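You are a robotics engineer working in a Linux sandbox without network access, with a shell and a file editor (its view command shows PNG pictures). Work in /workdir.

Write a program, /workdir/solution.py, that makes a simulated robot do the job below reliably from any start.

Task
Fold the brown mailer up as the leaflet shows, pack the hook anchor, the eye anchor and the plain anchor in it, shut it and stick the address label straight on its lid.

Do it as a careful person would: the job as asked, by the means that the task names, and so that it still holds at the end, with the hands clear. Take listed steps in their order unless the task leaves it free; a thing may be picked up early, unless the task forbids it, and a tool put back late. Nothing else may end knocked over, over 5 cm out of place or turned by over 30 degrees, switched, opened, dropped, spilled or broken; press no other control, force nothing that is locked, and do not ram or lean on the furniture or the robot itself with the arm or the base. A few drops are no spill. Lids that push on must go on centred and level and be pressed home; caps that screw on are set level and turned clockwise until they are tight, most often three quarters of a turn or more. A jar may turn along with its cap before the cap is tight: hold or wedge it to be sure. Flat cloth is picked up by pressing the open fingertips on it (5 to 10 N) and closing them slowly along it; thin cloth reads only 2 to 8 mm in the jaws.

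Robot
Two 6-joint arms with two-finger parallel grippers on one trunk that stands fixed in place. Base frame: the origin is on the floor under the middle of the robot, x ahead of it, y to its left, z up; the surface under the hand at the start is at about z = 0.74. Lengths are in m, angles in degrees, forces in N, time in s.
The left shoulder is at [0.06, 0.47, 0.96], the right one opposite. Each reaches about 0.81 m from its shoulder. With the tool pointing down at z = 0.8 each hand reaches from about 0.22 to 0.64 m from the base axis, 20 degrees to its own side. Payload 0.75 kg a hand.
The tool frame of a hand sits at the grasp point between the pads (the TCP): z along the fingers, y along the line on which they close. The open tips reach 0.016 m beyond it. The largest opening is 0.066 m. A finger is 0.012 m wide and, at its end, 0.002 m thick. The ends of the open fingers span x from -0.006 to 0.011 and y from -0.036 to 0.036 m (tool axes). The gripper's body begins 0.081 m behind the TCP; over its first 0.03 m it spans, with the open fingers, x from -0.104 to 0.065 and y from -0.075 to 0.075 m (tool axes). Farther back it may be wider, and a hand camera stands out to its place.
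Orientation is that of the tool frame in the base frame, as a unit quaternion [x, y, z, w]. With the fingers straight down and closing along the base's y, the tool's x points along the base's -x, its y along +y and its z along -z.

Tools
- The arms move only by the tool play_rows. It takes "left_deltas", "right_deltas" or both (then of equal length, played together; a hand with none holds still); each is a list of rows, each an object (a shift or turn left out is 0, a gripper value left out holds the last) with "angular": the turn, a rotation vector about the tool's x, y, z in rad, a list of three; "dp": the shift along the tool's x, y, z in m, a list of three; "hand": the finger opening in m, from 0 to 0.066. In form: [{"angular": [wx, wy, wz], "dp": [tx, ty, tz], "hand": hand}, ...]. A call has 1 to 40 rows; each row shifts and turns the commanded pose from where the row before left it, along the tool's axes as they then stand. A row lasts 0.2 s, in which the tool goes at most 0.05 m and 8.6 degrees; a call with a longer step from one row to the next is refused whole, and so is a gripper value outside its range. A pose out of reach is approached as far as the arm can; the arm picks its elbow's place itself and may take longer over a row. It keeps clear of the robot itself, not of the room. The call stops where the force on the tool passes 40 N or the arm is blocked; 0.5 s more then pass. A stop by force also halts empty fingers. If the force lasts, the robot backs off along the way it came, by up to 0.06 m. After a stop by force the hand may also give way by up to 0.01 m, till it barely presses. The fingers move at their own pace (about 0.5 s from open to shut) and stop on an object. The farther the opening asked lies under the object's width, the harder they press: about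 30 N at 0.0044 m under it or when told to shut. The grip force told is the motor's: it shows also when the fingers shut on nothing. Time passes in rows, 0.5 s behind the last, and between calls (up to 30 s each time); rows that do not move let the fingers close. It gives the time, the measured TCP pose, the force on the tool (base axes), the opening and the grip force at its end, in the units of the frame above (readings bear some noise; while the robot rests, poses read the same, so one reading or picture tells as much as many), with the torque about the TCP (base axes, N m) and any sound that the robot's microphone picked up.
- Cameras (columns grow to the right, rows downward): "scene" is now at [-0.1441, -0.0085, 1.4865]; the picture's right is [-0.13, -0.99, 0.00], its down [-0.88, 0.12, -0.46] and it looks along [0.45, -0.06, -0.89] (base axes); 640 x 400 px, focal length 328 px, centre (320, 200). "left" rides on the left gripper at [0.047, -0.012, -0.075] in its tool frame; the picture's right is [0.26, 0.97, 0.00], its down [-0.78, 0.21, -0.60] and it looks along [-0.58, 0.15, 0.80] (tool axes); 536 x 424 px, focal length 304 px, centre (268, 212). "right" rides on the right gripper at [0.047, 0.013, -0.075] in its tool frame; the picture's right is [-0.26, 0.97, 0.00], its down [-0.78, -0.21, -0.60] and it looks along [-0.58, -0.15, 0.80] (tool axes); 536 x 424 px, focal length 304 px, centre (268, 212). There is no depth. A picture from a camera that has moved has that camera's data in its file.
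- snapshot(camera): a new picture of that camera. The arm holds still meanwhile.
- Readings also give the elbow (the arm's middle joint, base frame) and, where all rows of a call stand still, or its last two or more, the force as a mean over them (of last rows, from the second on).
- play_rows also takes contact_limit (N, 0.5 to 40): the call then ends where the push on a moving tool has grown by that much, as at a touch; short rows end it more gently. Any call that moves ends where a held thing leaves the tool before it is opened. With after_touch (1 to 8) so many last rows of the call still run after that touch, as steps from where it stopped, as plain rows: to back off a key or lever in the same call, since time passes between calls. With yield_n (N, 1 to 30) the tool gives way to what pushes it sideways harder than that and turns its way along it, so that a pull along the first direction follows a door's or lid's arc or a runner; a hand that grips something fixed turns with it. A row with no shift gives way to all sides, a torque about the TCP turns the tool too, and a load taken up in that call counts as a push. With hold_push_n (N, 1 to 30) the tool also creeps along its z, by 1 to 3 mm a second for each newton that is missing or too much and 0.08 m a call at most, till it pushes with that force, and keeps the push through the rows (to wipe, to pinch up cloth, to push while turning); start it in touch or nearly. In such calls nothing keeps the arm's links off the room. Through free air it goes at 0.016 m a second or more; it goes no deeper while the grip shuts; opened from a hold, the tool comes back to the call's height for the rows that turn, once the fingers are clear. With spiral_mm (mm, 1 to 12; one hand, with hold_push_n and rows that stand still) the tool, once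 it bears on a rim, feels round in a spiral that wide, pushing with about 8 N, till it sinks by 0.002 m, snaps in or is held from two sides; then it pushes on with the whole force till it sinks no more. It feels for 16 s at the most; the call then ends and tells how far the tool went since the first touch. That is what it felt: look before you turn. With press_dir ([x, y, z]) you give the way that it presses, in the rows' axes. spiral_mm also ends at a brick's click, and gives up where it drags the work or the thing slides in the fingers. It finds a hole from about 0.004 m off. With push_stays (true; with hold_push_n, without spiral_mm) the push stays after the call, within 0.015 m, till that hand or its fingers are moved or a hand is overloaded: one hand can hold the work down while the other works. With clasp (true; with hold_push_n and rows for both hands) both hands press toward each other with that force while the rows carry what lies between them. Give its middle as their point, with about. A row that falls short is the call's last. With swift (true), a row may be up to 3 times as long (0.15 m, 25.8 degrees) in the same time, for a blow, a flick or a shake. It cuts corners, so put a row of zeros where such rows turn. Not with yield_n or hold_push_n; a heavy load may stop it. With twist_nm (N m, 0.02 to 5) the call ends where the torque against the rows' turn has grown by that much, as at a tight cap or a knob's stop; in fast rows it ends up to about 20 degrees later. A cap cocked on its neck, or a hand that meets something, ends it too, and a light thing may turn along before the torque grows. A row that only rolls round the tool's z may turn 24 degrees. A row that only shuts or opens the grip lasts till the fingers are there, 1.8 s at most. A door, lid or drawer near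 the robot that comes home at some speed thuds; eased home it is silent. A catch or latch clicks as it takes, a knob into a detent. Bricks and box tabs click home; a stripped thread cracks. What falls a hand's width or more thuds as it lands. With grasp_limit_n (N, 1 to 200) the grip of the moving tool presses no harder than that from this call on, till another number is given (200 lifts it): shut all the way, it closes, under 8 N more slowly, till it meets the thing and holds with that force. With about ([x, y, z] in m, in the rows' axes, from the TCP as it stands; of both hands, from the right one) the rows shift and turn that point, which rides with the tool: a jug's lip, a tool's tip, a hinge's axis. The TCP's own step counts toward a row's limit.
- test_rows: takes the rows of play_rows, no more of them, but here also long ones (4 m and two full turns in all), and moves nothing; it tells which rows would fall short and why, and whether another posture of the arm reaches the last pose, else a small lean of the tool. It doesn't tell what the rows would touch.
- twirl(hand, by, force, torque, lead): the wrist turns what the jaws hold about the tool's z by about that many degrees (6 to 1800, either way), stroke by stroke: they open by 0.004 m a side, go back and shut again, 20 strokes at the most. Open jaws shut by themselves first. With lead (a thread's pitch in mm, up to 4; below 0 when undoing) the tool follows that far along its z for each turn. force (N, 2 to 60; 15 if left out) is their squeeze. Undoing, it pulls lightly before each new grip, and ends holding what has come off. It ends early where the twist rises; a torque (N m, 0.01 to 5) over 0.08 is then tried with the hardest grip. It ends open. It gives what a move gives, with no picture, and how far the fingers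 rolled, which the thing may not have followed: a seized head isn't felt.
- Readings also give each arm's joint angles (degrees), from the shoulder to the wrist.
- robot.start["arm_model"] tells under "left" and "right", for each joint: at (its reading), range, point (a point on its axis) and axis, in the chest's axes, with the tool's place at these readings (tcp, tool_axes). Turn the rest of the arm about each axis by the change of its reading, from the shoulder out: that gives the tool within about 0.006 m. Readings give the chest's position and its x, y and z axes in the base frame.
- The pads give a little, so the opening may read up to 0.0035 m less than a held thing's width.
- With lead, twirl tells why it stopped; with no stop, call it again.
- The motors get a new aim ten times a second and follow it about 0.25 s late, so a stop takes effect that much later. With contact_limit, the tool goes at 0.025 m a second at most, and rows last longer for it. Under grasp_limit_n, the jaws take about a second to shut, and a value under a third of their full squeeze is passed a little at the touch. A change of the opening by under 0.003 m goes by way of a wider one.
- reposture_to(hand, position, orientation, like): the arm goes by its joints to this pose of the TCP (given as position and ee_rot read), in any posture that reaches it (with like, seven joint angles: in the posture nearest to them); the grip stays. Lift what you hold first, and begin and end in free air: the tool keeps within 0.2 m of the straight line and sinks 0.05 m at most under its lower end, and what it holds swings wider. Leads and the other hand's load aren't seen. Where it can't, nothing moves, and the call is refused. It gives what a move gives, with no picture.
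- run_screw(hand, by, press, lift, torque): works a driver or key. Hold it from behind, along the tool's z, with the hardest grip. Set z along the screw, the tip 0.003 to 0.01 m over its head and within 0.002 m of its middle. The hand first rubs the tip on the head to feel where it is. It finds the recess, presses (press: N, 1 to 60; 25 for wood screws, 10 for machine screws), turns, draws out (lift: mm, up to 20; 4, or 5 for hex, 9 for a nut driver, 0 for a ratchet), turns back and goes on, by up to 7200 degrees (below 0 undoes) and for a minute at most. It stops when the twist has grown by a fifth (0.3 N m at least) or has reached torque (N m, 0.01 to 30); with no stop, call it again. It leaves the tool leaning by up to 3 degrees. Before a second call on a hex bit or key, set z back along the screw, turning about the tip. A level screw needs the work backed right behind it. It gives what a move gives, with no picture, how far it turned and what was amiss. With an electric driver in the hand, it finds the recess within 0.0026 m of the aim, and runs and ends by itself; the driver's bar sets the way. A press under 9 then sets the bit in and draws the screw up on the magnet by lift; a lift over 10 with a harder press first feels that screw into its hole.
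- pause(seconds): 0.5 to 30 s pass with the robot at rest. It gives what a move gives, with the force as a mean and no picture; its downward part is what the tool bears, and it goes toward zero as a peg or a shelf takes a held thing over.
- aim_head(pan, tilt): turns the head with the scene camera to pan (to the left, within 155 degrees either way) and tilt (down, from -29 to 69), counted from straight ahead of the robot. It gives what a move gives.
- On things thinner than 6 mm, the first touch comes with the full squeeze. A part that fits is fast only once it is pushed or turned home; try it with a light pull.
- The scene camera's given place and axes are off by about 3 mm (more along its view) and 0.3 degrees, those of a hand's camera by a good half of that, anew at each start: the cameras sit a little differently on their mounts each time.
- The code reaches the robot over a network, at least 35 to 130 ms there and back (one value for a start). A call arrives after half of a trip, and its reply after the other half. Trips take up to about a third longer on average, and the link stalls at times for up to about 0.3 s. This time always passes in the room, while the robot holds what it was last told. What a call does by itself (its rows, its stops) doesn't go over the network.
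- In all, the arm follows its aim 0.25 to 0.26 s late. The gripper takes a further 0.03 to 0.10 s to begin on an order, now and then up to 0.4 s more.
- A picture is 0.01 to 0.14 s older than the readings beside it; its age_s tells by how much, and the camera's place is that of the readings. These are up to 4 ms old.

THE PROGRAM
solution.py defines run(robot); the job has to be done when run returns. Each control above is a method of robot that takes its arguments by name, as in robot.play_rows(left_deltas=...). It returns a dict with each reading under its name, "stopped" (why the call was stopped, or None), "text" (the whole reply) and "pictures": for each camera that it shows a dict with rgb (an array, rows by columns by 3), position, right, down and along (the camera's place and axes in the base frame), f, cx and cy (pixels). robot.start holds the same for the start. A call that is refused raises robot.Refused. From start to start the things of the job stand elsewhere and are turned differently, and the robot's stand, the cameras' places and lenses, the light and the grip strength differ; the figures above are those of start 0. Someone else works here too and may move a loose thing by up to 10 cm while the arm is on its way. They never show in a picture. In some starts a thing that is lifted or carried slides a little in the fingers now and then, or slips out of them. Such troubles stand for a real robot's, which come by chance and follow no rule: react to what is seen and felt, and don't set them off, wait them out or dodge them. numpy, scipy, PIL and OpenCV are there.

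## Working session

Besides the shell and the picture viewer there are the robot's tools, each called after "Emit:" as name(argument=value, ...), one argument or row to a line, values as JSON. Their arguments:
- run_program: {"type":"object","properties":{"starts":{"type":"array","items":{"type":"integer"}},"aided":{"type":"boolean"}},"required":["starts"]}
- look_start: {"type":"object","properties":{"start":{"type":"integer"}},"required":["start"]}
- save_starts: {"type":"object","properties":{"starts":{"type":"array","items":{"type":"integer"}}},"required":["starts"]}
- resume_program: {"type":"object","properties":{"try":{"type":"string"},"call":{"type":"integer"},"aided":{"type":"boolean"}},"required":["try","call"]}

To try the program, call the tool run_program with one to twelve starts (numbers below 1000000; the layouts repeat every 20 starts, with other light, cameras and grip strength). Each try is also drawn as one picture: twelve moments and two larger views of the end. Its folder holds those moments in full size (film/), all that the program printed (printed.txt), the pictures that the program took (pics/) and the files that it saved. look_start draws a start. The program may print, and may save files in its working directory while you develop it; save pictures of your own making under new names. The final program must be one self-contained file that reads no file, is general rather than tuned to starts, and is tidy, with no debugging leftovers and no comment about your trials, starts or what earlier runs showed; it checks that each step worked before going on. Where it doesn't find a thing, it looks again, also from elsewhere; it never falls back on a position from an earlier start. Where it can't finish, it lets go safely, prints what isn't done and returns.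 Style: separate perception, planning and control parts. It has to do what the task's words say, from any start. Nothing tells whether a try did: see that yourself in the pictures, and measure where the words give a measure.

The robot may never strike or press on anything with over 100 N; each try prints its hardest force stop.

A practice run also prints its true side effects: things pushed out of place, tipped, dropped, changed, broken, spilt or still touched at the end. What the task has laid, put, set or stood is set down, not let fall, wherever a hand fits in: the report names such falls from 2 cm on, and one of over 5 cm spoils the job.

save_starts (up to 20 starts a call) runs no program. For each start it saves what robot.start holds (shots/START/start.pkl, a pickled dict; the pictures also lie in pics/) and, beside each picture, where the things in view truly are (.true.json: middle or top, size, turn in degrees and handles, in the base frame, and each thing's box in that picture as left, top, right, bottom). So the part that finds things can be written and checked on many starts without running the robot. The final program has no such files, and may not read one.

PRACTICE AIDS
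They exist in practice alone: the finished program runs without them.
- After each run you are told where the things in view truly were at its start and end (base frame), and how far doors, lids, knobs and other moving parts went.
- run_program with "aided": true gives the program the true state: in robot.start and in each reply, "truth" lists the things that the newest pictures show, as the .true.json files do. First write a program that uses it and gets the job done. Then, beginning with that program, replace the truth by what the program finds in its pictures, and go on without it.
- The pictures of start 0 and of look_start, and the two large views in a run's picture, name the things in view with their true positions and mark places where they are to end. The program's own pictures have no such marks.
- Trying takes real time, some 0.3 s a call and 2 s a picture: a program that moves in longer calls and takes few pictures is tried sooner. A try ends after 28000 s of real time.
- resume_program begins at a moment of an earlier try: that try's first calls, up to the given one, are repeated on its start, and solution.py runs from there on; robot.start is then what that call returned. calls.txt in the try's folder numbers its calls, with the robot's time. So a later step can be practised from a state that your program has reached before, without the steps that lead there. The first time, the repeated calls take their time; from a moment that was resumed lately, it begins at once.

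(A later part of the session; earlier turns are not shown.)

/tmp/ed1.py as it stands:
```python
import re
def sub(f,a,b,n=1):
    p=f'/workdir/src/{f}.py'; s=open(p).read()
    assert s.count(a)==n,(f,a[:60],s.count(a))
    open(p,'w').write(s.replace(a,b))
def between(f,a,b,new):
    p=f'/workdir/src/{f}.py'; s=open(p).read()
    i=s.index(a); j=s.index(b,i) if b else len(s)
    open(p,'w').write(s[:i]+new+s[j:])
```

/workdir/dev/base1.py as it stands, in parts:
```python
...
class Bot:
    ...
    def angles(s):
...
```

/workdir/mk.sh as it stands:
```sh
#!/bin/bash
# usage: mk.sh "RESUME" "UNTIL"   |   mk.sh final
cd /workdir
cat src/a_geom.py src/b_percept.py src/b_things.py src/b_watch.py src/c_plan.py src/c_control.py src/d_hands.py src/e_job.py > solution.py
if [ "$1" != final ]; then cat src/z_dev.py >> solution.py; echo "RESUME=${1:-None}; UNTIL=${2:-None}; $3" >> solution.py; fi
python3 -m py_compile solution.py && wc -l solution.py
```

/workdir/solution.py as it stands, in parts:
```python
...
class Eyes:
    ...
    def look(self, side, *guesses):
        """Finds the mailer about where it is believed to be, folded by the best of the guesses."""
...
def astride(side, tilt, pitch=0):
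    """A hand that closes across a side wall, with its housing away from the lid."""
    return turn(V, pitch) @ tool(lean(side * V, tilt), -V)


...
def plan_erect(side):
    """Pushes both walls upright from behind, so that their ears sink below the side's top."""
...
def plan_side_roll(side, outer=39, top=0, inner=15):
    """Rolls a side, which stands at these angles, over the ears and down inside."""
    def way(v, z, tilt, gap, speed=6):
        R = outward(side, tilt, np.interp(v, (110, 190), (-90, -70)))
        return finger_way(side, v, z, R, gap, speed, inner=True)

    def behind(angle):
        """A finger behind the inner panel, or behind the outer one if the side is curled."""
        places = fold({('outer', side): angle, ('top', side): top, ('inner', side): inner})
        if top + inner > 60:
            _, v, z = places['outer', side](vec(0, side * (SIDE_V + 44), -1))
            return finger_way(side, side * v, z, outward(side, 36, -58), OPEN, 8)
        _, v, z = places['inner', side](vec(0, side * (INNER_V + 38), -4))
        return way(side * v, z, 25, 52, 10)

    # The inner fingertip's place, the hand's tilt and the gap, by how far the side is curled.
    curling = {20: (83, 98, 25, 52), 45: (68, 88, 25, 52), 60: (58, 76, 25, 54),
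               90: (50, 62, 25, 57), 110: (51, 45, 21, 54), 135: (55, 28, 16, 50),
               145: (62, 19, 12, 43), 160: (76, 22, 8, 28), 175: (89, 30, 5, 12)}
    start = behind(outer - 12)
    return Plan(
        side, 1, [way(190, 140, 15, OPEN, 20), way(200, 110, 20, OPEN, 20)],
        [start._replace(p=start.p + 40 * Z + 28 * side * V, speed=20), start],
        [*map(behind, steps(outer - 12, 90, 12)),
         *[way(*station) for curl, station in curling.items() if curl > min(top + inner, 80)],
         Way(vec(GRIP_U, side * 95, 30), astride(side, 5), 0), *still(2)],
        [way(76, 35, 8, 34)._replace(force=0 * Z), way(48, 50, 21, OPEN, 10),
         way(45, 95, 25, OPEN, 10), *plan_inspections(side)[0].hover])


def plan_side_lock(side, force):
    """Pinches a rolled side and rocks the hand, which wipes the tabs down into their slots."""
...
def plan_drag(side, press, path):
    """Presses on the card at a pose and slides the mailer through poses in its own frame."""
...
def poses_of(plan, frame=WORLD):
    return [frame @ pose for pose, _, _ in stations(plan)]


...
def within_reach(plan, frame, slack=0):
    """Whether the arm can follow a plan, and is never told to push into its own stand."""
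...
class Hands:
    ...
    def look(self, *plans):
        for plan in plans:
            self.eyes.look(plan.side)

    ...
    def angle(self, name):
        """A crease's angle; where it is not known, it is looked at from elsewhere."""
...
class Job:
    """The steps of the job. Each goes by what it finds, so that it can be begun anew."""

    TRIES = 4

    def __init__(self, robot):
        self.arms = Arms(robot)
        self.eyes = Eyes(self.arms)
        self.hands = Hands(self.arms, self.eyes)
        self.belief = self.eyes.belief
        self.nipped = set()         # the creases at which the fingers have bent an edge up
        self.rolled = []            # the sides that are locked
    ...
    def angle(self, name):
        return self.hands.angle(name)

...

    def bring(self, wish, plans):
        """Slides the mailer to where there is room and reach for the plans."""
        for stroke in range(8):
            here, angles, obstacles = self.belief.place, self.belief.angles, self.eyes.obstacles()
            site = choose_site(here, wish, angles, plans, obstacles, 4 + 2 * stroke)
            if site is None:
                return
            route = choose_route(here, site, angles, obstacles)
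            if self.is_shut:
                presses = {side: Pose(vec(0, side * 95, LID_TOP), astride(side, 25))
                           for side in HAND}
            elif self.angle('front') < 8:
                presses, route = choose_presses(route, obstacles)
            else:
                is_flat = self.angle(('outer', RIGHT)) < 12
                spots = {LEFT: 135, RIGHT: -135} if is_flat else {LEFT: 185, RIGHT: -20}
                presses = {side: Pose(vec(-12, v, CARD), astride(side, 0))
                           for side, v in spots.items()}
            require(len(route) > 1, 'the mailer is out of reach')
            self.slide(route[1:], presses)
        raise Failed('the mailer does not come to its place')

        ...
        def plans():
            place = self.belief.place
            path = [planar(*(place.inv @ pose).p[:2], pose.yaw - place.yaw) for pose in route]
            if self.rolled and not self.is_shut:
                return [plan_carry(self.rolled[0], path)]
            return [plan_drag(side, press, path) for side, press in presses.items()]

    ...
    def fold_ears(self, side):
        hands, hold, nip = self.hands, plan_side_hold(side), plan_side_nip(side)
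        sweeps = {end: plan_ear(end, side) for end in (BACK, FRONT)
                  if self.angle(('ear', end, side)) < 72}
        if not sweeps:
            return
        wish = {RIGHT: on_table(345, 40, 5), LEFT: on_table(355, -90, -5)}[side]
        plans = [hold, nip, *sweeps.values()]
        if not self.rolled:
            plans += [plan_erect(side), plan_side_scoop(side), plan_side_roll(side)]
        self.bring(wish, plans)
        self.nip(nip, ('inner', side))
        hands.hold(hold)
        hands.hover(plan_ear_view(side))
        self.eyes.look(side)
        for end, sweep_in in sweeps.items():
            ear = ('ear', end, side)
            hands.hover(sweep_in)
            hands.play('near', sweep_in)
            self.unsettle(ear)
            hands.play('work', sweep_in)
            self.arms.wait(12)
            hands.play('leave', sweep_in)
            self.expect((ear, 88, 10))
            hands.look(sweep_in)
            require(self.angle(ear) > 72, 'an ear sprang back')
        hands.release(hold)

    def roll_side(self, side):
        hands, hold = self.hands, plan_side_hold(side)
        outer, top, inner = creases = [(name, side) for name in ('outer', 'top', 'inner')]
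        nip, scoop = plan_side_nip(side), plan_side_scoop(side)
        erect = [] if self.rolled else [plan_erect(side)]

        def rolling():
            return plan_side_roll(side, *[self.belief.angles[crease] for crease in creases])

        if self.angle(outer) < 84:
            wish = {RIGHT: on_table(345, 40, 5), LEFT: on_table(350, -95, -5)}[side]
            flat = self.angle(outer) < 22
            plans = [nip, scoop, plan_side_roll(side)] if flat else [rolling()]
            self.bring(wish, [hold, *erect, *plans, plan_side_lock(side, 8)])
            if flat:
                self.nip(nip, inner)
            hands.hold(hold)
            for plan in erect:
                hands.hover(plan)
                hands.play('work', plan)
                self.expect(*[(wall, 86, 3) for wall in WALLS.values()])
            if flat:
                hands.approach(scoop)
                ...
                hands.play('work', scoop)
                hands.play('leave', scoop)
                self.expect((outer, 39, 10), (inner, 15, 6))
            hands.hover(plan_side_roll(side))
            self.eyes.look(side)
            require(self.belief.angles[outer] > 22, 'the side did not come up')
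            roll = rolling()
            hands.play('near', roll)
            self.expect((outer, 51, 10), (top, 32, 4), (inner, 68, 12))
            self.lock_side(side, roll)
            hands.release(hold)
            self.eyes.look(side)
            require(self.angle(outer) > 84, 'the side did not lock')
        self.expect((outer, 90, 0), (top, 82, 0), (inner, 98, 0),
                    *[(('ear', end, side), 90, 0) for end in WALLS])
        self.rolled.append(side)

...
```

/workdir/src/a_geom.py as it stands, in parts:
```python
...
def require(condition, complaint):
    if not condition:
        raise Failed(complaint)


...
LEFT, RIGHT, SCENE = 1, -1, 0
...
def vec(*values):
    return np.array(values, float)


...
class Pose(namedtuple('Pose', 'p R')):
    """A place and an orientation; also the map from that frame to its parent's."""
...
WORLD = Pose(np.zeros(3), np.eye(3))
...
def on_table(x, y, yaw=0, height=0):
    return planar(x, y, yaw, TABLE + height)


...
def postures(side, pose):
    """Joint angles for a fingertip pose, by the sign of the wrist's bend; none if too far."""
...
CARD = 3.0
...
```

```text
truly, at the end (base frame, m): brown mailer middle [0.364, -0.105, 0.741], turned -89.0 degrees; hook anchor middle [0.382, -0.371, 0.755], turned -89.0 degrees; brown mailer inside top [0.368, -0.105, 0.743], turned -89.0 degrees; eye anchor middle [0.447, -0.37, 0.755], turned -89.0 degrees; plain anchor middle [0.513, -0.351, 0.756], turned -89.0 degrees; address label middle [0.394, 0.27, 0.815], turned -88.0 degrees; brown mailer right lid wing middle [0.428, -0.212, 0.855], turned to 1.2 degrees (shut 90.0, open 0.0); orange sample tray middle [0.447, -0.367, 0.748], turned -89.0 degrees; label feeder middle [0.437, 0.271, 0.777], turned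 -88.0 degrees; brown mailer right wall top middle [0.365, -0.2, 0.8], turned to 79.9 degrees (shut 90.0, open 0.0); brown mailer right outer wall middle [0.365, -0.203, 0.771], turned to 89.6 degrees (shut 90.0, open 0.0); brown mailer right front ear middle [0.332, -0.2, 0.771], turned to 89.5 degrees (shut 90.0, open 0.0); brown mailer right inner wall middle [0.365, -0.196, 0.772], turned to 99.3 degrees (shut 90.0, open 0.0); brown mailer right back ear middle [0.398, -0.199, 0.77], turned to 89.5 degrees (shut 90.0, open 0.0); brown mailer tuck flap middle [0.431, -0.104, 0.934], turned to -0.0 degrees (shut 90.0, open 0.0); teal t-shirt middle [0.577, 0.469, 0.777]
truly, parts that move: brown mailer left back ear turns from 90 (shut) to 0 (open) degrees: 0 at the start, -19.6 to 150.8 on the way, 90 at the end; brown mailer left outer wall turns from 90 (shut) to 0 (open) degrees: -0 at the start, -0.7 to 90.4 on the way, 90.4 at the end; brown mailer back wall turns from 90 (shut) to 0 (open) degrees: -0 at the start, -0 to 90.5 on the way, 86.9 at the end; brown mailer left wall top turns from 90 (shut) to 0 (open) degrees: 0 at the start, -0.4 to 85.5 on the way, 79.5 at the end; brown mailer left lid wing turns from 90 (shut) to 0 (open) degrees: 0 at the start, -1 to 0.5 on the way, -1 at the end; brown mailer left inner wall turns from 90 (shut) to 0 (open) degrees: 0 at the start, 0 to 109.8 on the way, 99.7 at the end; brown mailer lid turns from 90 (shut) to 0 (open) degrees: -0 at the start, -0.3 to 1.7 on the way, -0.2 at the end; brown mailer left front ear turns from 90 (shut) to 0 (open) degrees: -0 at the start, -26.4 to 151.2 on the way, 89.5 at the end
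w8.9 box(1,-0,2) tilt1
  !! 348  ['heard: click, click']
348   work roll_side:2319 l(-15,96,17) e(-6.7,1.3,-13.4) F(-9,15,2) w9.7
   clicks 2
351 left ok 0.74/143 err(-3.3,1.0,0.6,-0.7) at(364,-105,1) Lo88



                                                                                                                                                                                                                                                                                                                                                                                                                                                                                                                                                                                                                                                                                                                                                                                                                                                                                                                                                                                                                                                                                                                                                                                                                                                                                                                                                                                                                                                                                                                                                                                                                                                                                                                                                                                                                                                                                                                                                                                                                                                                                                                                                                                                                                                                               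         
END 352 step 7/19 t=904 ['roll the side on the right x2', 'roll the side on the left x3']

start 538: the program ran to its end; ended at 788 s after 302 calls; force stops 0; side effects: none; picture: runs/076_start538/film.png
truly, at the start (base frame, m): brown mailer middle [0.323, -0.007, 0.741], turned -89.0 degrees; hook anchor middle [0.396, -0.319, 0.755], turned -90.0 degrees; brown mailer inside top [0.327, -0.006, 0.743], turned -89.0 degrees; eye anchor middle [0.461, -0.319, 0.755], turned -90.0 degrees; plain anchor middle [0.527, -0.3, 0.756], turned -90.0 degrees; address label middle [0.493, 0.302, 0.815], turned -59.0 degrees; brown mailer right inner wall middle [0.325, -0.198, 0.741], turned to 0.0 degrees (shut 90.0, open 0.0); brown mailer right wall top middle [0.325, -0.166, 0.741], turned to 0.0 degrees (shut 90.0, open 0.0); brown mailer right outer wall middle [0.324, -0.134, 0.741], turned to -0.0 degrees (shut 90.0, open 0.0); brown mailer front wall middle [0.237, -0.007, 0.741], turned to 0.0 degrees (shut 90.0, open 0.0); brown mailer right back ear middle [0.408, -0.125, 0.741], turned to 0.0 degrees (shut 90.0, open 0.0); brown mailer left front ear middle [0.237, 0.112, 0.741], turned to -0.0 degrees (shut 90.0, open 0.0); brown mailer left outer wall middle [0.321, 0.121, 0.741], turned to -0.0 degrees (shut 90.0, open 0.0); orange sample tray middle [0.46, -0.315, 0.748], turned -90.0 degrees; brown mailer left wall top middle [0.321, 0.153, 0.741], turned to 0.0 degrees (shut 90.0, open 0.0); brown mailer right front ear middle [0.24, -0.127, 0.741], turned to -0.0 degrees (shut 90.0, open 0.0)
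truly, at the end (base frame, m): brown mailer middle [0.349, -0.091, 0.741], turned -93.0 degrees; hook anchor middle [0.396, -0.319, 0.755], turned -90.0 degrees; brown mailer inside top [0.353, -0.091, 0.743], turned -93.0 degrees; eye anchor middle [0.461, -0.319, 0.755], turned -90.0 degrees; plain anchor middle [0.527, -0.3, 0.756], turned -90.0 degrees; address label middle [0.493, 0.302, 0.815], turned -59.0 degrees; brown mailer right lid wing middle [0.406, -0.202, 0.855], turned to 1.1 degrees (shut 90.0, open 0.0); brown mailer right wall top middle [0.344, -0.186, 0.8], turned to 80.7 degrees (shut 90.0, open 0.0); orange sample tray middle [0.46, -0.315, 0.748], turned -90.0 degrees; label feeder middle [0.53, 0.324, 0.777], turned -59.0 degrees; brown mailer right outer wall middle [0.344, -0.189, 0.771], turned to 89.6 degrees (shut 90.0, open 0.0); brown mailer right inner wall middle [0.344, -0.182, 0.772], turned to 98.5 degrees (shut 90.0, open 0.0); brown mailer right back ear middle [0.377, -0.187, 0.771], turned to 89.5 degrees (shut 90.0, open 0.0); brown mailer right front ear middle [0.31, -0.184, 0.771], turned to 89.5 degrees (shut 90.0, open 0.0); brown mailer tuck flap middle [0.417, -0.094, 0.934], turned to -0.0 degrees (shut 90.0, open 0.0); teal t-shirt middle [0.577, 0.519, 0.777]
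truly, parts that move: brown mailer right inner wall turns from 90 (shut) to 0 (open) degrees: 0 at the start, 0 to 109.8 on the way, 98.5 at the end; brown mailer right wall top turns from 90 (shut) to 0 (open) degrees: 0 at the start, 0 to 97.1 on the way, 80.7 at the end; brown mailer right outer wall turns from 90 (shut) to 0 (open) degrees: -0 at the start, -0.2 to 90.4 on the way, 89.6 at the end; brown mailer front wall turns from 90 (shut) to 0 (open) degrees: 0 at the start, 0 to 147.1 on the way, 86.1 at the end; brown mailer right back ear turns from 90 (shut) to 0 (open) degrees: 0 at the start, -22.3 to 149.7 on the way, 89.5 at the end; brown mailer left front ear turns from 90 (shut) to 0 (open) degrees: -0 at the start, -28.4 to 150.9 on the way, 89.5 at the end; brown mailer left outer wall turns from 90 (shut) to 0 (open) degrees: -0 at the start, -1.6 to 90.4 on the way, 90.4 at the end; brown mailer left wall top turns from 90 (shut) to 0 (open) degrees: 0 at the start, -0.2 to 98.2 on the way, 80.3 at the end
.2 box(-1,3,2) tilt1
  !! 296  ['heard: click, click']
296   work roll_side:2319 l(-14,96,18) e(-6.5,1.3,-12.3) F(-10,16,2) w9.3
   clicks 2
299 left ok 0.76/148 err(0.3,-2.9,-0.1,-0.6) at(349,-91,-3) Lo88



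                                                                                                                                                                                                                                                                                                                                                                                                                                                                                                                                                                                                                                                                                                                                                                                                                                                                                                                                                                                                                                                                                                                                                                                                                                                                                                                                                                                                                                                                                                                                                                                                                                                                                                                                                                                                                                                                                                                                                                                                                                                                                                                                                                                                                                                                                        
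END 300 step 7/19 t=788 ['roll the side on the right x2', 'roll the side on the left x2']

start 529: the program ran to its end; ended at 748 s after 300 calls; force stops 0; side effects: none; picture: runs/076_start529/film.png
truly, at the start (base frame, m): brown mailer middle [0.341, 0.05, 0.741], turned -73.0 degrees; hook anchor middle [0.396, -0.319, 0.755], turned -90.0 degrees; brown mailer inside top [0.345, 0.051, 0.743], turned -73.0 degrees; eye anchor middle [0.461, -0.319, 0.755], turned -90.0 degrees; plain anchor middle [0.527, -0.3, 0.756], turned -90.0 degrees; address label middle [0.469, 0.3, 0.815], turned -86.0 degrees; orange sample tray middle [0.46, -0.315, 0.748], turned -90.0 degrees; brown mailer right inner wall middle [0.395, -0.134, 0.741], turned to 0.0 degrees (shut 90.0, open 0.0); blue shorts middle [0.582, -0.509, 0.772]; brown mailer front wall middle [0.259, 0.026, 0.741], turned to 0.0 degrees (shut 90.0, open 0.0); brown mailer left front ear middle [0.226, 0.141, 0.741], turned to -0.0 degrees (shut 90.0, open 0.0); brown mailer left outer wall middle [0.305, 0.172, 0.741], turned to -0.0 degrees (shut 90.0, open 0.0); brown mailer right wall top middle [0.386, -0.103, 0.741], turned to 0.0 degrees (shut 90.0, open 0.0); brown mailer left wall top middle [0.295, 0.203, 0.741], turned to 0.0 degrees (shut 90.0, open 0.0); brown mailer left inner wall middle [0.286, 0.234, 0.741], turned to 0.0 degrees (shut 90.0, open 0.0); brown mailer back wall middle [0.423, 0.074, 0.741], turned to -0.0 degrees (shut 90.0, open 0.0)
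truly, at the end (base frame, m): brown mailer middle [0.358, -0.094, 0.741], turned -95.0 degrees; hook anchor middle [0.396, -0.32, 0.755], turned -90.0 degrees; brown mailer inside top [0.362, -0.094, 0.743], turned -95.0 degrees; eye anchor middle [0.461, -0.32, 0.755], turned -90.0 degrees; plain anchor middle [0.527, -0.301, 0.756], turned -90.0 degrees; address label middle [0.469, 0.3, 0.815], turned -86.0 degrees; brown mailer right lid wing middle [0.412, -0.208, 0.855], turned to 1.2 degrees (shut 90.0, open 0.0); orange sample tray middle [0.46, -0.316, 0.748], turned -90.0 degrees; brown mailer right wall top middle [0.349, -0.189, 0.8], turned to 77.7 degrees (shut 90.0, open 0.0); label feeder middle [0.512, 0.303, 0.777], turned -86.0 degrees; brown mailer right outer wall middle [0.349, -0.192, 0.771], turned to 89.6 degrees (shut 90.0, open 0.0); brown mailer right inner wall middle [0.35, -0.185, 0.772], turned to 101.4 degrees (shut 90.0, open 0.0); brown mailer tuck flap middle [0.428, -0.101, 0.934], turned to 0.2 degrees (shut 90.0, open 0.0); teal t-shirt middle [0.577, 0.519, 0.777]; blue shorts middle [0.582, -0.509, 0.772]; brown mailer lid middle [0.422, -0.1, 0.854], turned to 0.3 degrees (shut 90.0, open 0.0)
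truly, parts that move: brown mailer right inner wall turns from 90 (shut) to 0 (open) degrees: 0 at the start, 0 to 110.1 on the way, 101.4 at the end; brown mailer front wall turns from 90 (shut) to 0 (open) degrees: 0 at the start, 0 to 145.7 on the way, 85.4 at the end; brown mailer left front ear turns from 90 (shut) to 0 (open) degrees: -0 at the start, -26.1 to 148.3 on the way, 88.3 at the end; brown mailer left outer wall turns from 90 (shut) to 0 (open) degrees: -0 at the start, -0.2 to 90.4 on the way, 46.9 at the end; brown mailer right wall top turns from 90 (shut) to 0 (open) degrees: 0 at the start, -0.1 to 85.1 on the way, 77.7 at the end; brown mailer left wall top turns from 90 (shut) to 0 (open) degrees: 0 at the start, -0.2 to 81.6 on the way, 39.8 at the end; brown mailer left inner wall turns from 90 (shut) to 0 (open) degrees: 0 at the start, 0 to 30.6 on the way, 14.9 at the end; brown mailer back wall turns from 90 (shut) to 0 (open) degrees: -0 at the start, -0.1 to 90.1 on the way, 85.8 at the end
 at(358,-94,-5) Lt35/40 Rt82/78 Li72/15
293 left NO 0.49/72 err(-4.2,-0.1,-0.7,-0.4) at(358,-94,-5) Lt35/40 Rt82/78 Li72/15
Trying to roll the side on the left: the mailer does not look as expected.



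                                                                                                                                                                                                                                                                                                                                                                                                                                                                                                                                                                                                                                                                                                                                                                                                                                                                                                                                                                                                                                                                                                                                                                                                                                                                                                                                                                                                                                                                                                                                                                                                                                                                                                                                                                                                                                                                                                                                                                                                                                                                                                                                                                                                                                                                                        
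END 300 step 6/19 t=748 ['roll the side on the right x3', 'roll the side on the left x4 FAILED']
```

```bash
cd /workdir; for s in 524; do echo "=== $s"; sed -n '/roll the side on the right t=/,$p' runs/076_start$s/printed.txt | grep -v '^ *$' | sed 's/roll_side:[0-9]* //' | cut -c1-170; done; echo ==== 529;  sed -n '/roll the side on the left t=/,$p' runs/076_start529/printed.txt | grep -v '^ *$' | sed 's/roll_side:[0-9]* //'| cut -c1-150 | uniq -w 12; grep -H "Trying\|forced" runs/076*/printed.txt | cut -c15-120
```

```text
=== 524
## 118 roll the side on the right t=298
122 search ok 0.81/108 err(-4.4,1.5,-1.1,-0.2) at(353,54,8) 0s
   site None room 9
124 left ok 0.75/96 err(-4.7,1.7,-1.1,-0.2) at(353,54,8)
126   work l(-14,41,5) e(-1.3,-0.9,0.2) F(1,-4,11) w0.3
130   work r(91,-193,114) e(0.7,-3.3,-6.0) F(12,4,-4) w0.1
132 right ok 0.72/113 err(-3.6,1.5,-1.0,-0.1) at(352,55,8) B83/83
135   work r(-8,-75,124) e(0.2,-2.4,-1.8) F(-7,-7,2) w66.0 Ro=78
140 right ok 0.82/75 err(-3.4,4.5,-1.1,-0.3) at(352,55,8) Ro41 Ri13/12
   forced miss 0
142   work r(-12,-96,23) e(-4.0,-1.1,-7.5) F(-2,-2,-3) w8.5 box(1,-4,-1) tilt1
145 right ok 0.72/146 err(-3.8,3.6,-1.1,-0.1) at(351,54,7) Ro50 Rt37/43 Ri62/57
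Trying to roll the side on the right: the side did not lock.
153 search ok 0.81/93 err(-4.3,3.5,-1.1,-0.3) at(351,54,7) 0s
   site (array([356.,  32.]), 2) room 9
156 left ok 0.71/72 err(-4.7,3.0,-0.9,-0.2) at(351,54,7) Ri63/57
157 right ok 0.74/70 err(-4.4,3.0,-1.0,-0.1) at(351,54,7) Ri63/57
159   work l(8,165,4) e(-3.7,4.9,1.0) F(-6,7,16) w0.0 r(2,-53,3) e(8.8,-8.2,0.5) F(-4,-9,8) w0.1
164 search ok 0.85/96 err(-3.8,1.8,-1.0,0.5) at(364,38,5) 0s
   site (array([333.,  40.]), 5) room -1
167 left ok 0.72/73 err(-4.1,1.9,-1.0,0.4) at(364,38,5) B82/81 Ri64/57
168 right ok 0.76/72 err(-4.1,2.0,-1.0,0.4) at(364,38,5) Ri64/57
170   work l(-40,187,4) e(-3.2,-0.5,1.3) F(-4,4,9) w0.0 r(-47,-11,4) e(-8.3,6.4,1.2) F(-6,-4,7) w0.0
175 search ok 0.86/99 err(-3.6,1.4,-1.0,-0.3) at(336,40,5) 0s
   site None room 19
177 left ok 0.86/115 err(-3.4,1.6,-1.1,-0.2) at(336,40,5) B80/80
179   work l(-14,42,4) e(-1.4,0.3,-0.9) F(2,-3,15) w0.1
183   work r(90,-192,116) e(-0.2,-2.5,-3.7) F(10,4,-4) w0.0
187 right ok 0.62/77 err(-3.7,3.0,-1.3,0.0) at(335,40,4) B84/83 Rt39/44 Ri65/58
  ~~ 188 right off [13.6  6.9 -6.9] [-0.3  1.   0.4]
  !! 189 stopped in row 2 (left hand): the force on the tool passed its limit at 40 N (the readings are from after the stop); the commanded []
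Trying to roll the side on the right: a hand was stopped on its way.
199 search ok 0.81/95 err(-1.5,1.6,-1.3,0.4) at(339,51,6) 1s
   site None room 13
201 left ok 0.76/101 err(-2.0,2.1,-1.3,0.2) at(339,51,6) B80/80
203   work l(-14,42,4) e(-1.1,-0.4,-1.1) F(1,-1,14) w0.0
207   work r(91,-193,117) e(0.9,-3.1,-3.2) F(10,4,-4) w0.0
211 right ok 0.75/80 err(-5.0,-3.4,-1.3,-0.4) at(339,52,6) B85/83 Rt36/44 Ri64/58
212   near r(10,-110,45) e(0.9,4.9,5.9) F(-8,-7,10) w65.8
213   work r(-13,-82,27) e(-5.2,12.8,-3.1) F(3,9,-9) w49.7 box(1,-0,-1) tilt2
   clicks 0
216 right ok 0.73/141 err(-3.1,1.1,-1.3,-0.0) at(335,49,5) Ro50 Ri59/62
Trying to roll the side on the right: the side did not lock.
224 search ok 0.82/104 err(-2.7,1.4,-1.3,0.1) at(335,49,5) 0s
   site None room 16
226 left ok 0.83/112 err(-2.6,1.4,-1.3,0.2) at(335,49,5)
228   work l(-16,40,4) e(-2.6,-1.8,-0.9) F(2,-7,12) w0.0
232   work r(91,-193,116) e(1.2,-3.0,-4.3) F(10,4,-4) w0.0
236 right ok 0.66/69 err(-2.3,2.9,-1.3,0.4) at(335,50,5) Rt26/31
237   near r(11,-107,46) e(1.2,4.9,3.9) F(-7,-5,7) w65.8
238   work r(-12,-96,23) e(-4.2,-0.7,-7.4) F(2,3,-2) w8.4
239   work r(-12,-96,22) e(-4.4,-1.5,-8.0) F(-6,-8,4) w9.0
241   work r(-13,-97,24) e(-5.2,-1.9,-9.0) F(-6,-9,11) w9.2
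243   work r(-13,-97,23) e(-5.5,-2.3,-9.7) F(-5,-9,17) w9.0
   clicks 0
247 right ok 0.73/147 err(-2.8,3.5,-1.4,0.4) at(335,48,5) Ro51 Ri66/67
Trying to roll the side on the right: the side did not lock.
END 254 step 4/19 t=631 ['roll the side on the right x4 FAILED']
==== 529
## 213 roll the side on the left t=546
217 search ok 0.83/129 err(-4.6,0.2,-0.6,0.2) at(377,-96,-9) 0s
   site None room 26
219 right ok 0.70/111 err(-4.8,0.4,-0.5,0.1) at(377,-96,-9)
221   work r(-11,-35,3) e(2.2,0.2,-1.9) F(2,3,12) w0.0
224 left ok 0.67/100 err(-5.7,0.2,-0.5,0.0) at(377,-97,-9)
227   work l(-8,74,125) e(-0.3,1.6,-0.3) F(-7,8,1) w65.8 Lo=0~
232 left ok 0.76/66 err(-5.4,-2.4,-0.5,0.4) at(377,-97,-9) Lo41 Li14/14
   forced miss 6
234   work l(-7,77,36) e(0.7,0.4,0.7) F(-10,10,4) w53.8
237 left ok 0.62/150 err(-6.5,-1.2,-0.5,0.0) at(377,-97,-9) Lo50 Li72/15
Trying to roll the side on the left: the side did not lock.
245 search ok 0.85/111 err(-5.4,-1.2,-0.5,0.6) at(377,-97,-9) 0s
   site (array([ 381., -122.]), -13) room 24
247 right ok 0.84/72 err(-5.4,-1.2,-0.6,0.4) at(377,-97,-9)
249   work r(-2,-116,34) e(-0.1,1.3,0.1) F(6,9,-5) w8.5
252 search ok 0.85/111 err(-5.0,-1.7,-0.6,0.1) at(387,-120,-13) Rt82/78 0s
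   site (array([350., -95.]), -5) room -3
254 right ok 0.87/70 err(-5.3,-1.8,-0.6,-0.1) at(387,-120,-13) Rt82/78
256   work r(-30,-77,35) e(1.2,0.5,0.6) F(-2,-5,1) w8.6
259 search ok 0.86/113 err(-3.7,-0.5,-0.6,-0.1) at(357,-94,-5) Rt82/78 0s
   site None room 30
261 right ok 0.79/106 err(-4.0,-0.4,-0.7,-0.2) at(357,-94,-5) Rt82/78
263   work r(-14,-38,3) e(-0.7,-3.3,-1.8) F(-3,-1,15) w0.0
265 left NO 0.49/74 err(-5.0,-0.5,-0.7,-0.2) at(358,-94,-5) Lt35/40 Rt82/78 Li73/15
Trying to roll the side on the left: the mailer does not look as expected.
273 search ok 0.88/113 err(-4.3,-0.3,-0.7,-0.4) at(358,-93,-5) Rt82/78 0s
   site None room 31
275 right ok 0.78/113 err(-4.3,-0.2,-0.7,-0.3) at(358,-93,-5) Rt82/78
277   work r(-13,-36,3) e(-0.2,-1.4,-1.7) F(2,5,9) w0.0
279 left NO 0.49/74 err(-4.4,0.8,-0.7,-0.3) at(358,-94,-5) Lt35/40 Rt82/78 Li73/15
Trying to roll the side on the left: the mailer does not look as expected.
287 search ok 0.86/112 err(-4.1,-0.1,-0.7,-0.3) at(358,-94,-5) Rt82/78 0s
   site None room 31
289 right ok 0.79/110 err(-4.2,-0.1,-0.7,-0.4) at(358,-94,-5) Rt82/78
291   work r(-12,-36,3) e(1.2,-1.1,-1.7) F(1,2,10) w0.0
293 left NO 0.49/72 err(-4.2,-0.1,-0.7,-0.4) at(358,-94,-5) Lt35/40 Rt82/78 Li72/15
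Trying to roll the side on the left: the mailer does not look as expected.
END 300 step 6/19 t=748 ['roll the side on the right x3', 'roll the side on the left x4 FAILED']
520/printed.txt:   forced miss 3
520/printed.txt:Trying to roll the side on the right: the side did not lock.
520/printed.txt:Trying to roll the side on the right: the right arm cannot reach its work.
520/printed.txt:   forced miss 3
520/printed.txt:Trying to roll the side on the left: the side did not lock.
523/printed.txt:   forced miss 0
523/printed.txt:Trying to roll the side on the right: the side did not lock.
523/printed.txt:   forced miss 0
523/printed.txt:Trying to roll the side on the left: the side did not lock.
524/printed.txt:   forced miss 0
524/printed.txt:Trying to roll the side on the right: the side did not lock.
524/printed.txt:Trying to roll the side on the right: a hand was stopped on its way.
524/printed.txt:Trying to roll the side on the right: the side did not lock.
524/printed.txt:Trying to roll the side on the right: the side did not lock.
527/printed.txt:   forced miss 6
527/printed.txt:Trying to roll the side on the right: the side did not lock.
527/printed.txt:   forced miss 6
527/printed.txt:Trying to roll the side on the left: the side did not lock.
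529/printed.txt:   forced miss 6
529/printed.txt:Trying to roll the side on the right: the side did not lock.
529/printed.txt:Trying to roll the side on the right: the right arm cannot reach its work.
529/printed.txt:   forced miss 6
529/printed.txt:Trying to roll the side on the left: the side did not lock.
529/printed.txt:Trying to roll the side on the left: the mailer does not look as expected.
529/printed.txt:Trying to roll the side on the left: the mailer does not look as expected.
529/printed.txt:Trying to roll the side on the left: the mailer does not look as expected.
532/printed.txt:   forced miss 0
532/printed.txt:Trying to roll the side on the right: the side did not lock.
532/printed.txt:   forced miss 0
532/printed.txt:Trying to roll the side on the left: the side did not lock.
535/printed.txt:   forced miss 6
535/printed.txt:Trying to roll the side on the right: the side did not lock.
535/printed.txt:   forced miss 6
535/printed.txt:Trying to roll the side on the left: the side did not lock.
535/printed.txt:Trying to roll the side on the left: the mailer does not look as expected.
538/printed.txt:   forced miss 3
538/printed.txt:Trying to roll the side on the right: the side did not lock.
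538/printed.txt:   forced miss 3
538/printed.txt:Trying to roll the side on the left: the side did not lock.
```

```bash
cd /workdir; for s in 520 529; do grep -B6 -A3 "cannot reach" runs/076_start$s/printed.txt | sed 's/roll_side:[0-9]* //' | cut -c1-130; echo; done; grep -H "near roll_side\|~~\|clicks" runs/076*/printed.txt | sed 's/roll_side:[0-9]* //;s/.printed.txt//' | cut -c15-120; grep -A3 "^18[89] " runs/076_start524/trace.txt | cut -c1-200; grep -n "def weigh" -A22 src/b_percept.py; grep -n "def expect" -A8 src/b_percept.py
```

```text
   forced miss 3
142   work r(-9,-88,19) e(-1.1,1.6,-1.0) F(-8,-8,4) w29.7
145 right ok 0.70/145 err(2.4,-2.3,-0.9,-0.1) at(372,66,8) Ro51 Rt37/49 Ri47/27
Trying to roll the side on the right: the side did not lock.
153 search ok 0.80/132 err(3.3,-1.8,-0.9,0.0) at(372,66,8) 0s
   site (array([386.,  40.]), 3) room 59
Trying to roll the side on the right: the right arm cannot reach its work.
155 search ok 0.81/131 err(3.1,-1.7,-0.9,-0.1) at(372,66,8) 0s
   site None room 59
157 left ok 0.77/111 err(3.1,-1.8,-0.9,-0.1) at(372,66,8)

   forced miss 6
142   work r(-7,-77,38) e(1.4,-0.6,2.7) F(-8,-8,3) w53.7
145 right ok 0.63/156 err(-5.9,3.1,-0.8,-0.0) at(377,68,10) Ro49 Rt32/38 Ri75/15
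Trying to roll the side on the right: the side did not lock.
153 search ok 0.83/133 err(-4.8,1.7,-0.8,-0.2) at(377,68,10) 0s
   site (array([382.,  44.]), 5) room 18
Trying to roll the side on the right: the right arm cannot reach its work.
155 search ok 0.84/135 err(-5.3,1.7,-0.8,-0.2) at(377,68,10) 0s
   site None room 19
157 left ok 0.71/113 err(-5.4,1.6,-0.8,-0.1) at(377,68,10)

520:141   near r(-14,-205,45) e(2.3,4.0,1.2) F(-7,-6,4) w51.8
520:   clicks 2
520:261   near r(-16,-39,18) e(-3.4,-3.6,-1.9) F(-1,-1,4) w0.0
520:265   near l(11,109,45) e(1.2,-3.1,3.3) F(-7,6,6) w66.0
520:   clicks 2
523:152   near r(-4,-201,23) e(4.5,-0.3,1.4) F(-6,-2,5) w66.0
523:177   near l(-13,187,15) e(-1.1,1.9,-0.2) F(2,-0,4) w0.1 r(-12,-24,13) e(-0.0,-3.6,-2.0) F(-1,0,3) w0.
523:207   near r(11,-109,46) e(1.5,2.7,3.1) F(-7,-5,6) w65.6
523:   clicks 2
523:   clicks 2
524:  ~~ 188 right off [13.6  6.9 -6.9] [-0.3  1.   0.4]
524:212   near r(10,-110,45) e(0.9,4.9,5.9) F(-8,-7,10) w65.8
524:   clicks 0
524:237   near r(11,-107,46) e(1.2,4.9,3.9) F(-7,-5,7) w65.8
524:   clicks 0
527:186   near r(12,-112,43) e(2.3,2.6,4.6) F(-7,-5,7) w65.6
527:   clicks 2
527:237   near r(-11,-39,18) e(2.3,-3.8,-1.8) F(1,2,4) w0.0
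527:283   near l(10,110,45) e(0.9,-3.2,3.7) F(-6,6,5) w65.9
527:   clicks 2
529:133   near r(-4,-198,23) e(4.3,2.1,0.7) F(-7,-2,4) w66.0
529:168   near r(12,-110,44) e(2.7,4.3,5.3) F(-10,-7,10) w65.8
529:   clicks 2
532:148   near r(-14,-207,48) e(3.0,1.6,2.7) F(-7,-4,3) w51.9
532:184   near r(11,-108,46) e(2.0,3.9,3.5) F(-8,-8,8) w65.5
532:   clicks 2
532:277   near r(-16,-38,19) e(-2.6,-3.5,-1.1) F(1,1,4) w0.0
532:   clicks 2
535:  ~~ 74 right off [ 3.8 -4.8  1.7] [-1.  -4.4  4.2]
535:157   near l(-12,138,15) e(0.3,2.7,-0.2) F(2,0,4) w0.2 r(-15,-138,13) e(-2.9,-2.6,-2.4) F(1,1,3) w0.1
535:229   near r(12,-110,45) e(2.5,4.7,6.1) F(-7,-6,11) w65.9
535:   clicks 2
535:295   near l(-4,199,21) e(3.9,-1.0,-0.6) F(-4,6,4) w65.9
535:321   near r(-7,-99,30) e(0.9,-3.5,-3.6) F(2,1,3) w25.9
535:346   near l(12,111,44) e(2.2,-3.6,5.5) F(-7,9,9) w65.8
535:   clicks 2
538:134   near l(-12,135,14) e(-0.3,0.3,-1.4) F(1,-1,4) w0.0 r(-15,-137,11) e(-2.6,-2.2,-3.8) F(-0,-0,3) w
538:177   near l(-13,185,14) e(-1.3,-0.4,-0.9) F(2,-1,4) w0.1 r(-15,-20,12) e(-2.6,0.2,-3.3) F(1,2,3) w0.0
538:196   near r(12,-110,45) e(2.2,2.7,3.1) F(-8,-8,6) w66.0
538:   clicks 2
538:253   near l(-4,200,25) e(4.3,-0.8,2.9) F(-7,3,3) w65.8
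538:294   near l(13,111,46) e(3.6,-1.3,2.8) F(-8,8,7) w65.9
538:   clicks 2
188 play_rows t=474
   l [-12.1  45.3   3.9] e[ 0.2  4.8 -1.2] F[-0.9  5.  20.7] w0.1 q[  51.   32.  111.   40.   21. -165.] c-q[ 0.3  1.3  0.2 -1.7  0.2  1.3] b[-0.3 -0.6 -0.7  0.2  0.1 -0.3]
   r [  17.4 -125.2   42.7] e[  7.9 -14.6  -2.1] F[-11.4 -22.2  13.6] w66.0 q[  42.   31.  107.   59.   32. -163.] c-q[ 2.3  0.1 -1.9  1.6 -0.1 -0.2] b[ 0.1 -0.9 -0.4  0.3  0.  -0.2]
    F=86 B=81 Lid=1~ T=0~ lfe=-12 rfe=89 lbe=-1~ rbe=88 Lo=0 Ro=28 Lt=-0~ Rt=56 Li=0~ Ri=70 lw=0~ rw=2 | brown [338.  45. 741.] -85.0  | hook  [ 346. -369.  755.] -90.0 8 | eye a [ 411. -369.  755.] -
189 play_rows t=475
   l [-10.7  43.9   7.5] e[1.6 3.5 2.4] F[0.3 0.4 2.2] w0.1 q[  51.   32.  111.   40.   21. -165.] c-q[ 0.3  1.7  0.2 -1.7  0.2  1.2] b[-0.3 -0.6 -0.7  0.2  0.1 -0.3]
   r [  19.7 -122.3   40.7] e[ 10.2 -11.7  -4.2] F[ 6.4  5.6 -2.3] w66.0 q[  42.   32.  106.   59.   32. -163.] c-q[ 2.3 -0.7 -1.   1.   0.1  0.9] b[ 0.1 -0.9 -0.4  0.3  0.  -0.2]
    F=86 B=80 Lid=1~ T=0~ lfe=-12 rfe=89 lbe=-1~ rbe=88 Lo=1 Ro=27 Lt=-0~ Rt=55 Li=0~ Ri=72 lw=0~ rw=1 | brown [339.  51. 741.] -84.0  | hook  [ 346. -369.  755.] -90.0 8 | eye a [ 411. -369.  755.] -
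448:    def weigh(self, view, side, reading, guesses):
449-        """Expects that one of several lists of creases which fits a picture best."""
450-        def merit(creases):
451-            for crease in creases:
452-                self.expect(*crease)
453-            return self.fit(view, side, reading)[0].merit
454-
455-        for crease in max(guesses, key=merit, default=()):
456-            self.expect(*crease)
457-
458-    def see(self, view, side, reading):
459-        """Takes in a picture; tells whether the mailer is found in it.
460-
461-        A crease that is not where it was expected is looked for at all angles."""
462-        for name, doubt in self.doubts.items():
463-            self.doubts[name] = doubt and max(doubt, CREEP)
464-        fit, accept = self.fit(view, side, reading)
465-        belied = [name for name in self.known() if self.doubts[name] >= SURE and name not in TOPS
466-                  and (not found(fit) or belies(fit, name))]
467-        if belied:
468-            self.doubts.update(dict.fromkeys(belied, UNKNOWN))
469-            fit, accept = self.fit(view, side, reading)
470-        if not found(fit):
440:    def expect(self, name, angle, doubt):
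441-        """A crease is about at this angle; with a doubt of UNKNOWN it may be anywhere."""
442-        self.angles[name], self.doubts[name] = angle, doubt
443-
444-    def known(self):
445-        """The panels whose places are known."""
446-        return [name for name in NAMES if all(self.doubts[n] < UNKNOWN for n in lineage(name))]
447-
448-    def weigh(self, view, side, reading, guesses):
```

```bash
cd /workdir; for r in $(ls runs | cut -c1-3 | sort -u | tail -22); do n=$(ls -d runs/${r}_* | wc -l); echo -n "$r n=$n rolls=$(cat runs/${r}_*/printed.txt | grep -c '## .*roll the side') nolock=$(cat runs/${r}_*/printed.txt | grep -c 'did not lock') same=$(grep -c '135: (55, 28, 16, 50)' $(ls -d runs/${r}_* | head -1)/solution.py); "; done; echo; for f in $(grep -l "did not lock" runs/0[56]*/printed.txt runs/07[0-2]*/printed.txt); do echo $f; grep -m1 -B6 "did not lock" $f | grep work | sed 's/roll_side:[0-9]* //' | cut -c1-120; done | tail -40; grep -n "^SIDE_V\|INNER_END\b.*=\|TOP_V" src/a_geom.py
```

```text
053 n=4 rolls=0 nolock=0 same=0; 054 n=1 rolls=0 nolock=0 same=0; 055 n=2 rolls=0 nolock=0 same=0; 056 n=1 rolls=0 nolock=0 same=0; 057 n=4 rolls=0 nolock=0 same=0; 058 n=6 rolls=6 nolock=0 same=0; 059 n=1 rolls=1 nolock=0 same=0; 060 n=1 rolls=1 nolock=0 same=0; 061 n=1 rolls=1 nolock=0 same=0; 062 n=8 rolls=8 nolock=6 same=0; 063 n=12 rolls=24 nolock=0 same=1; 064 n=12 rolls=24 nolock=0 same=1; 065 n=12 rolls=0 nolock=0 same=1; 068 n=1 rolls=0 nolock=0 same=0; 069 n=12 rolls=21 nolock=1 same=1; 070 n=12 rolls=24 nolock=0 same=1; 071 n=12 rolls=24 nolock=0 same=1; 072 n=12 rolls=24 nolock=0 same=1; 073 n=12 rolls=0 nolock=1 same=1; 074 n=1 rolls=0 nolock=0 same=0; 075 n=1 rolls=0 nolock=0 same=0; 076 n=8 rolls=15 nolock=17 same=1; 
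runs/062_start12/printed.txt
154   work r(-13,-98,20) e(-4.7,-2.7,-12.7) F(-8,-11,5) w9.2
156   work r(-12,-99,22) e(-3.6,-3.6,-11.3) F(-6,-10,8) w9.1
158   work r(-13,-99,19) e(-4.8,-4.1,-13.5) F(-7,-10,6) w9.2
162   work l(-14,56,4) e(-0.9,1.3,-0.9) F(0,0,12) w0.1
runs/062_start16/printed.txt
163   work r(-12,-99,23) e(-4.4,-4.0,-9.9) F(-7,-10,5) w9.2
165   work r(-12,-99,24) e(-3.9,-3.5,-9.0) F(-6,-12,10) w9.1
167   work r(-9,-100,25) e(-1.5,-5.4,-7.8) F(-5,-11,11) w9.2
171   work l(-12,55,6) e(0.7,0.2,0.7) F(2,-4,12) w0.3
runs/062_start19/printed.txt
174   work r(-17,-97,21) e(-8.9,-2.4,-11.9) F(-8,-12,5) w9.4
176   work r(-14,-99,23) e(-5.6,-3.8,-10.3) F(-5,-12,9) w9.2
178   work r(-13,-99,23) e(-5.3,-4.3,-10.0) F(-4,-8,9) w9.2
182   work l(-13,55,5) e(0.2,0.3,-0.2) F(2,-3,10) w0.0
runs/062_start3/printed.txt
182   work r(-11,-98,21) e(-2.7,-3.2,-11.9) F(-5,-9,4) w9.0 box(-2,-4,-1) tilt2
184   work r(-10,-100,21) e(-2.4,-4.7,-12.0) F(-4,-8,8) w9.0
186   work r(-10,-99,22) e(-1.6,-4.3,-11.3) F(-4,-8,7) w9.6
190   work l(-10,57,3) e(2.8,1.9,-1.5) F(-0,-2,13) w0.3
runs/062_start4/printed.txt
168   work r(-17,-98,22) e(-8.9,-3.0,-10.8) F(-5,-10,4) w9.2 box(-3,-4,-1) tilt1
170   work r(-14,-98,24) e(-6.0,-3.0,-9.1) F(-3,-9,8) w9.2
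172   work r(-14,-98,23) e(-5.8,-3.4,-9.7) F(-4,-9,7) w9.1
176   work l(-12,58,3) e(1.2,2.6,-1.6) F(4,-5,11) w0.0
runs/069_start213/printed.txt
149   work r(-13,-98,19) e(-4.8,-2.9,-10.8) F(-4,-4,-3) w8.7 box(-6,-3,-1) tilt1
150   work r(-13,-99,17) e(-4.6,-3.8,-13.3) F(-11,-14,1) w9.0 box(-6,-3,-1) tilt0
152   work r(-12,-99,22) e(-3.6,-3.5,-11.0) F(-11,-14,9) w8.8 box(-6,-3,-1) tilt0
154   work r(-10,-98,25) e(-1.9,-3.4,-7.9) F(-5,-10,17) w8.7 box(-5,-2,-1) tilt0
250:TOP_V, INNER_V, INNER_END = 156.5, 163.2, 218.5
289:            strip(SIDE_V, 57.5, TOP_V, 57.5))
290:        add(('top', side), ('outer', side), (0, side * TOP_V), side * V,
291:            strip(TOP_V, 57.5, INNER_V, 54))
```

```bash
cd /workdir; cat > /tmp/e.py <<'E'
exec(open('/tmp/ed1.py').read())
sub('e_job','    TRIES = 4','    TRIES = 6')
sub('e_job','''    def bring(self, wish, plans):
        """Slides the mailer to where there is room and reach for the plans."""''','''    def bring(self, wish, plans, tolerance=4):
        """Slides the mailer to where there is room and reach for the plans."""''')
sub('e_job','obstacles, 4 + 2 * stroke)','obstacles, tolerance + 2 * stroke)')
sub('e_job','''plan_side_lock(side, 8)])
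''','''plan_side_lock(side, 8)], 6 if flat else 40)
''')
sub('e_job','''        erect = [] if self.rolled else [plan_erect(side)]

''','''        erect = [] if self.rolled else [plan_erect(side)]
        curls = [[(inner, angle, 8)] for angle in (65, 40, 15)]     # where a miss may leave it

''')
sub('e_job','''            self.eyes.look(side)
            require(self.belief.angles[outer] > 22''','''            self.eyes.look(side, *[] if flat else curls)
            require(self.belief.angles[outer] > 22''')
sub('e_job','(outer, 51, 10), (top, 32, 4), (inner, 68, 12)','(outer, 51, 10), (top, 40, 4), (inner, 60, 12)')
sub('e_job','''            self.eyes.look(side)
            require(self.angle(outer) > 84''','''            self.eyes.look(side, *[] if self.arms.clicks else curls)
            require(self.angle(outer) > 84''')
sub('c_plan','''        if top + inner > 60:
''','''        if is_curled:
''')
sub('c_plan','''    start = behind(outer - 12)
''','''    is_curled = top + inner > 60
    start = behind(outer - 12)
    entry = start.p + (vec(0, side * 36, 16) if is_curled else vec(0, side * 28, 40))
''')
sub('c_plan','start._replace(p=start.p + 40 * Z + 28 * side * V, speed=20)','start._replace(p=entry, speed=20)')
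E
python3 /tmp/e.py; ./mk.sh final; cat > /tmp/r.py <<'E'
exec(open('/workdir/solution.py').read())
np.set_printoptions(precision=0,suppress=True)
sites=[on_table(x,y,a) for x in (320,350,380) for y in (0,35,70) for a in (-5,5,12)]
for v,tilt,pitch in ((-20,0,0),(-20,6,0),(-20,0,-8),(-20,0,-15),(-20,5,-10),(-10,10,-5),(-135,0,0)):
    p=plan_drag(RIGHT,Pose(vec(-12,v,CARD),astride(RIGHT,tilt,pitch)),[WORLD])
    print(v,tilt,pitch,sum(within_reach(p,s,3) for s in sites),len(sites),postures(RIGHT,poses_of(p,on_table(375,67,9))[0]).get(1))
p=plan_drag(LEFT,Pose(vec(-12,185,CARD),astride(LEFT,0)),[WORLD]); print(sum(within_reach(p,s,3) for s in sites))
E
python3 /tmp/r.py; grep -n "LIMITS\|RANGE" src/a_geom.py | head
```

```text
2617 solution.py
-20 0 0 24 27 [  60.   66.   21.    0.   94. -129.]
-20 6 0 27 27 [  58.   56.   40.    4.   79. -131.]
-20 0 -8 27 27 [  62.   55.   41.   -6.   78. -126.]
-20 0 -15 18 27 [  64.   51.   51.  -13.   70. -121.]
-20 5 -10 24 27 [  61.   49.   53.   -5.   67. -127.]
-10 10 -5 27 27 [  59.   51.   51.    3.   68. -131.]
-135 0 0 27 27 [  51.   39.   72.    0.   69. -138.]
27
```

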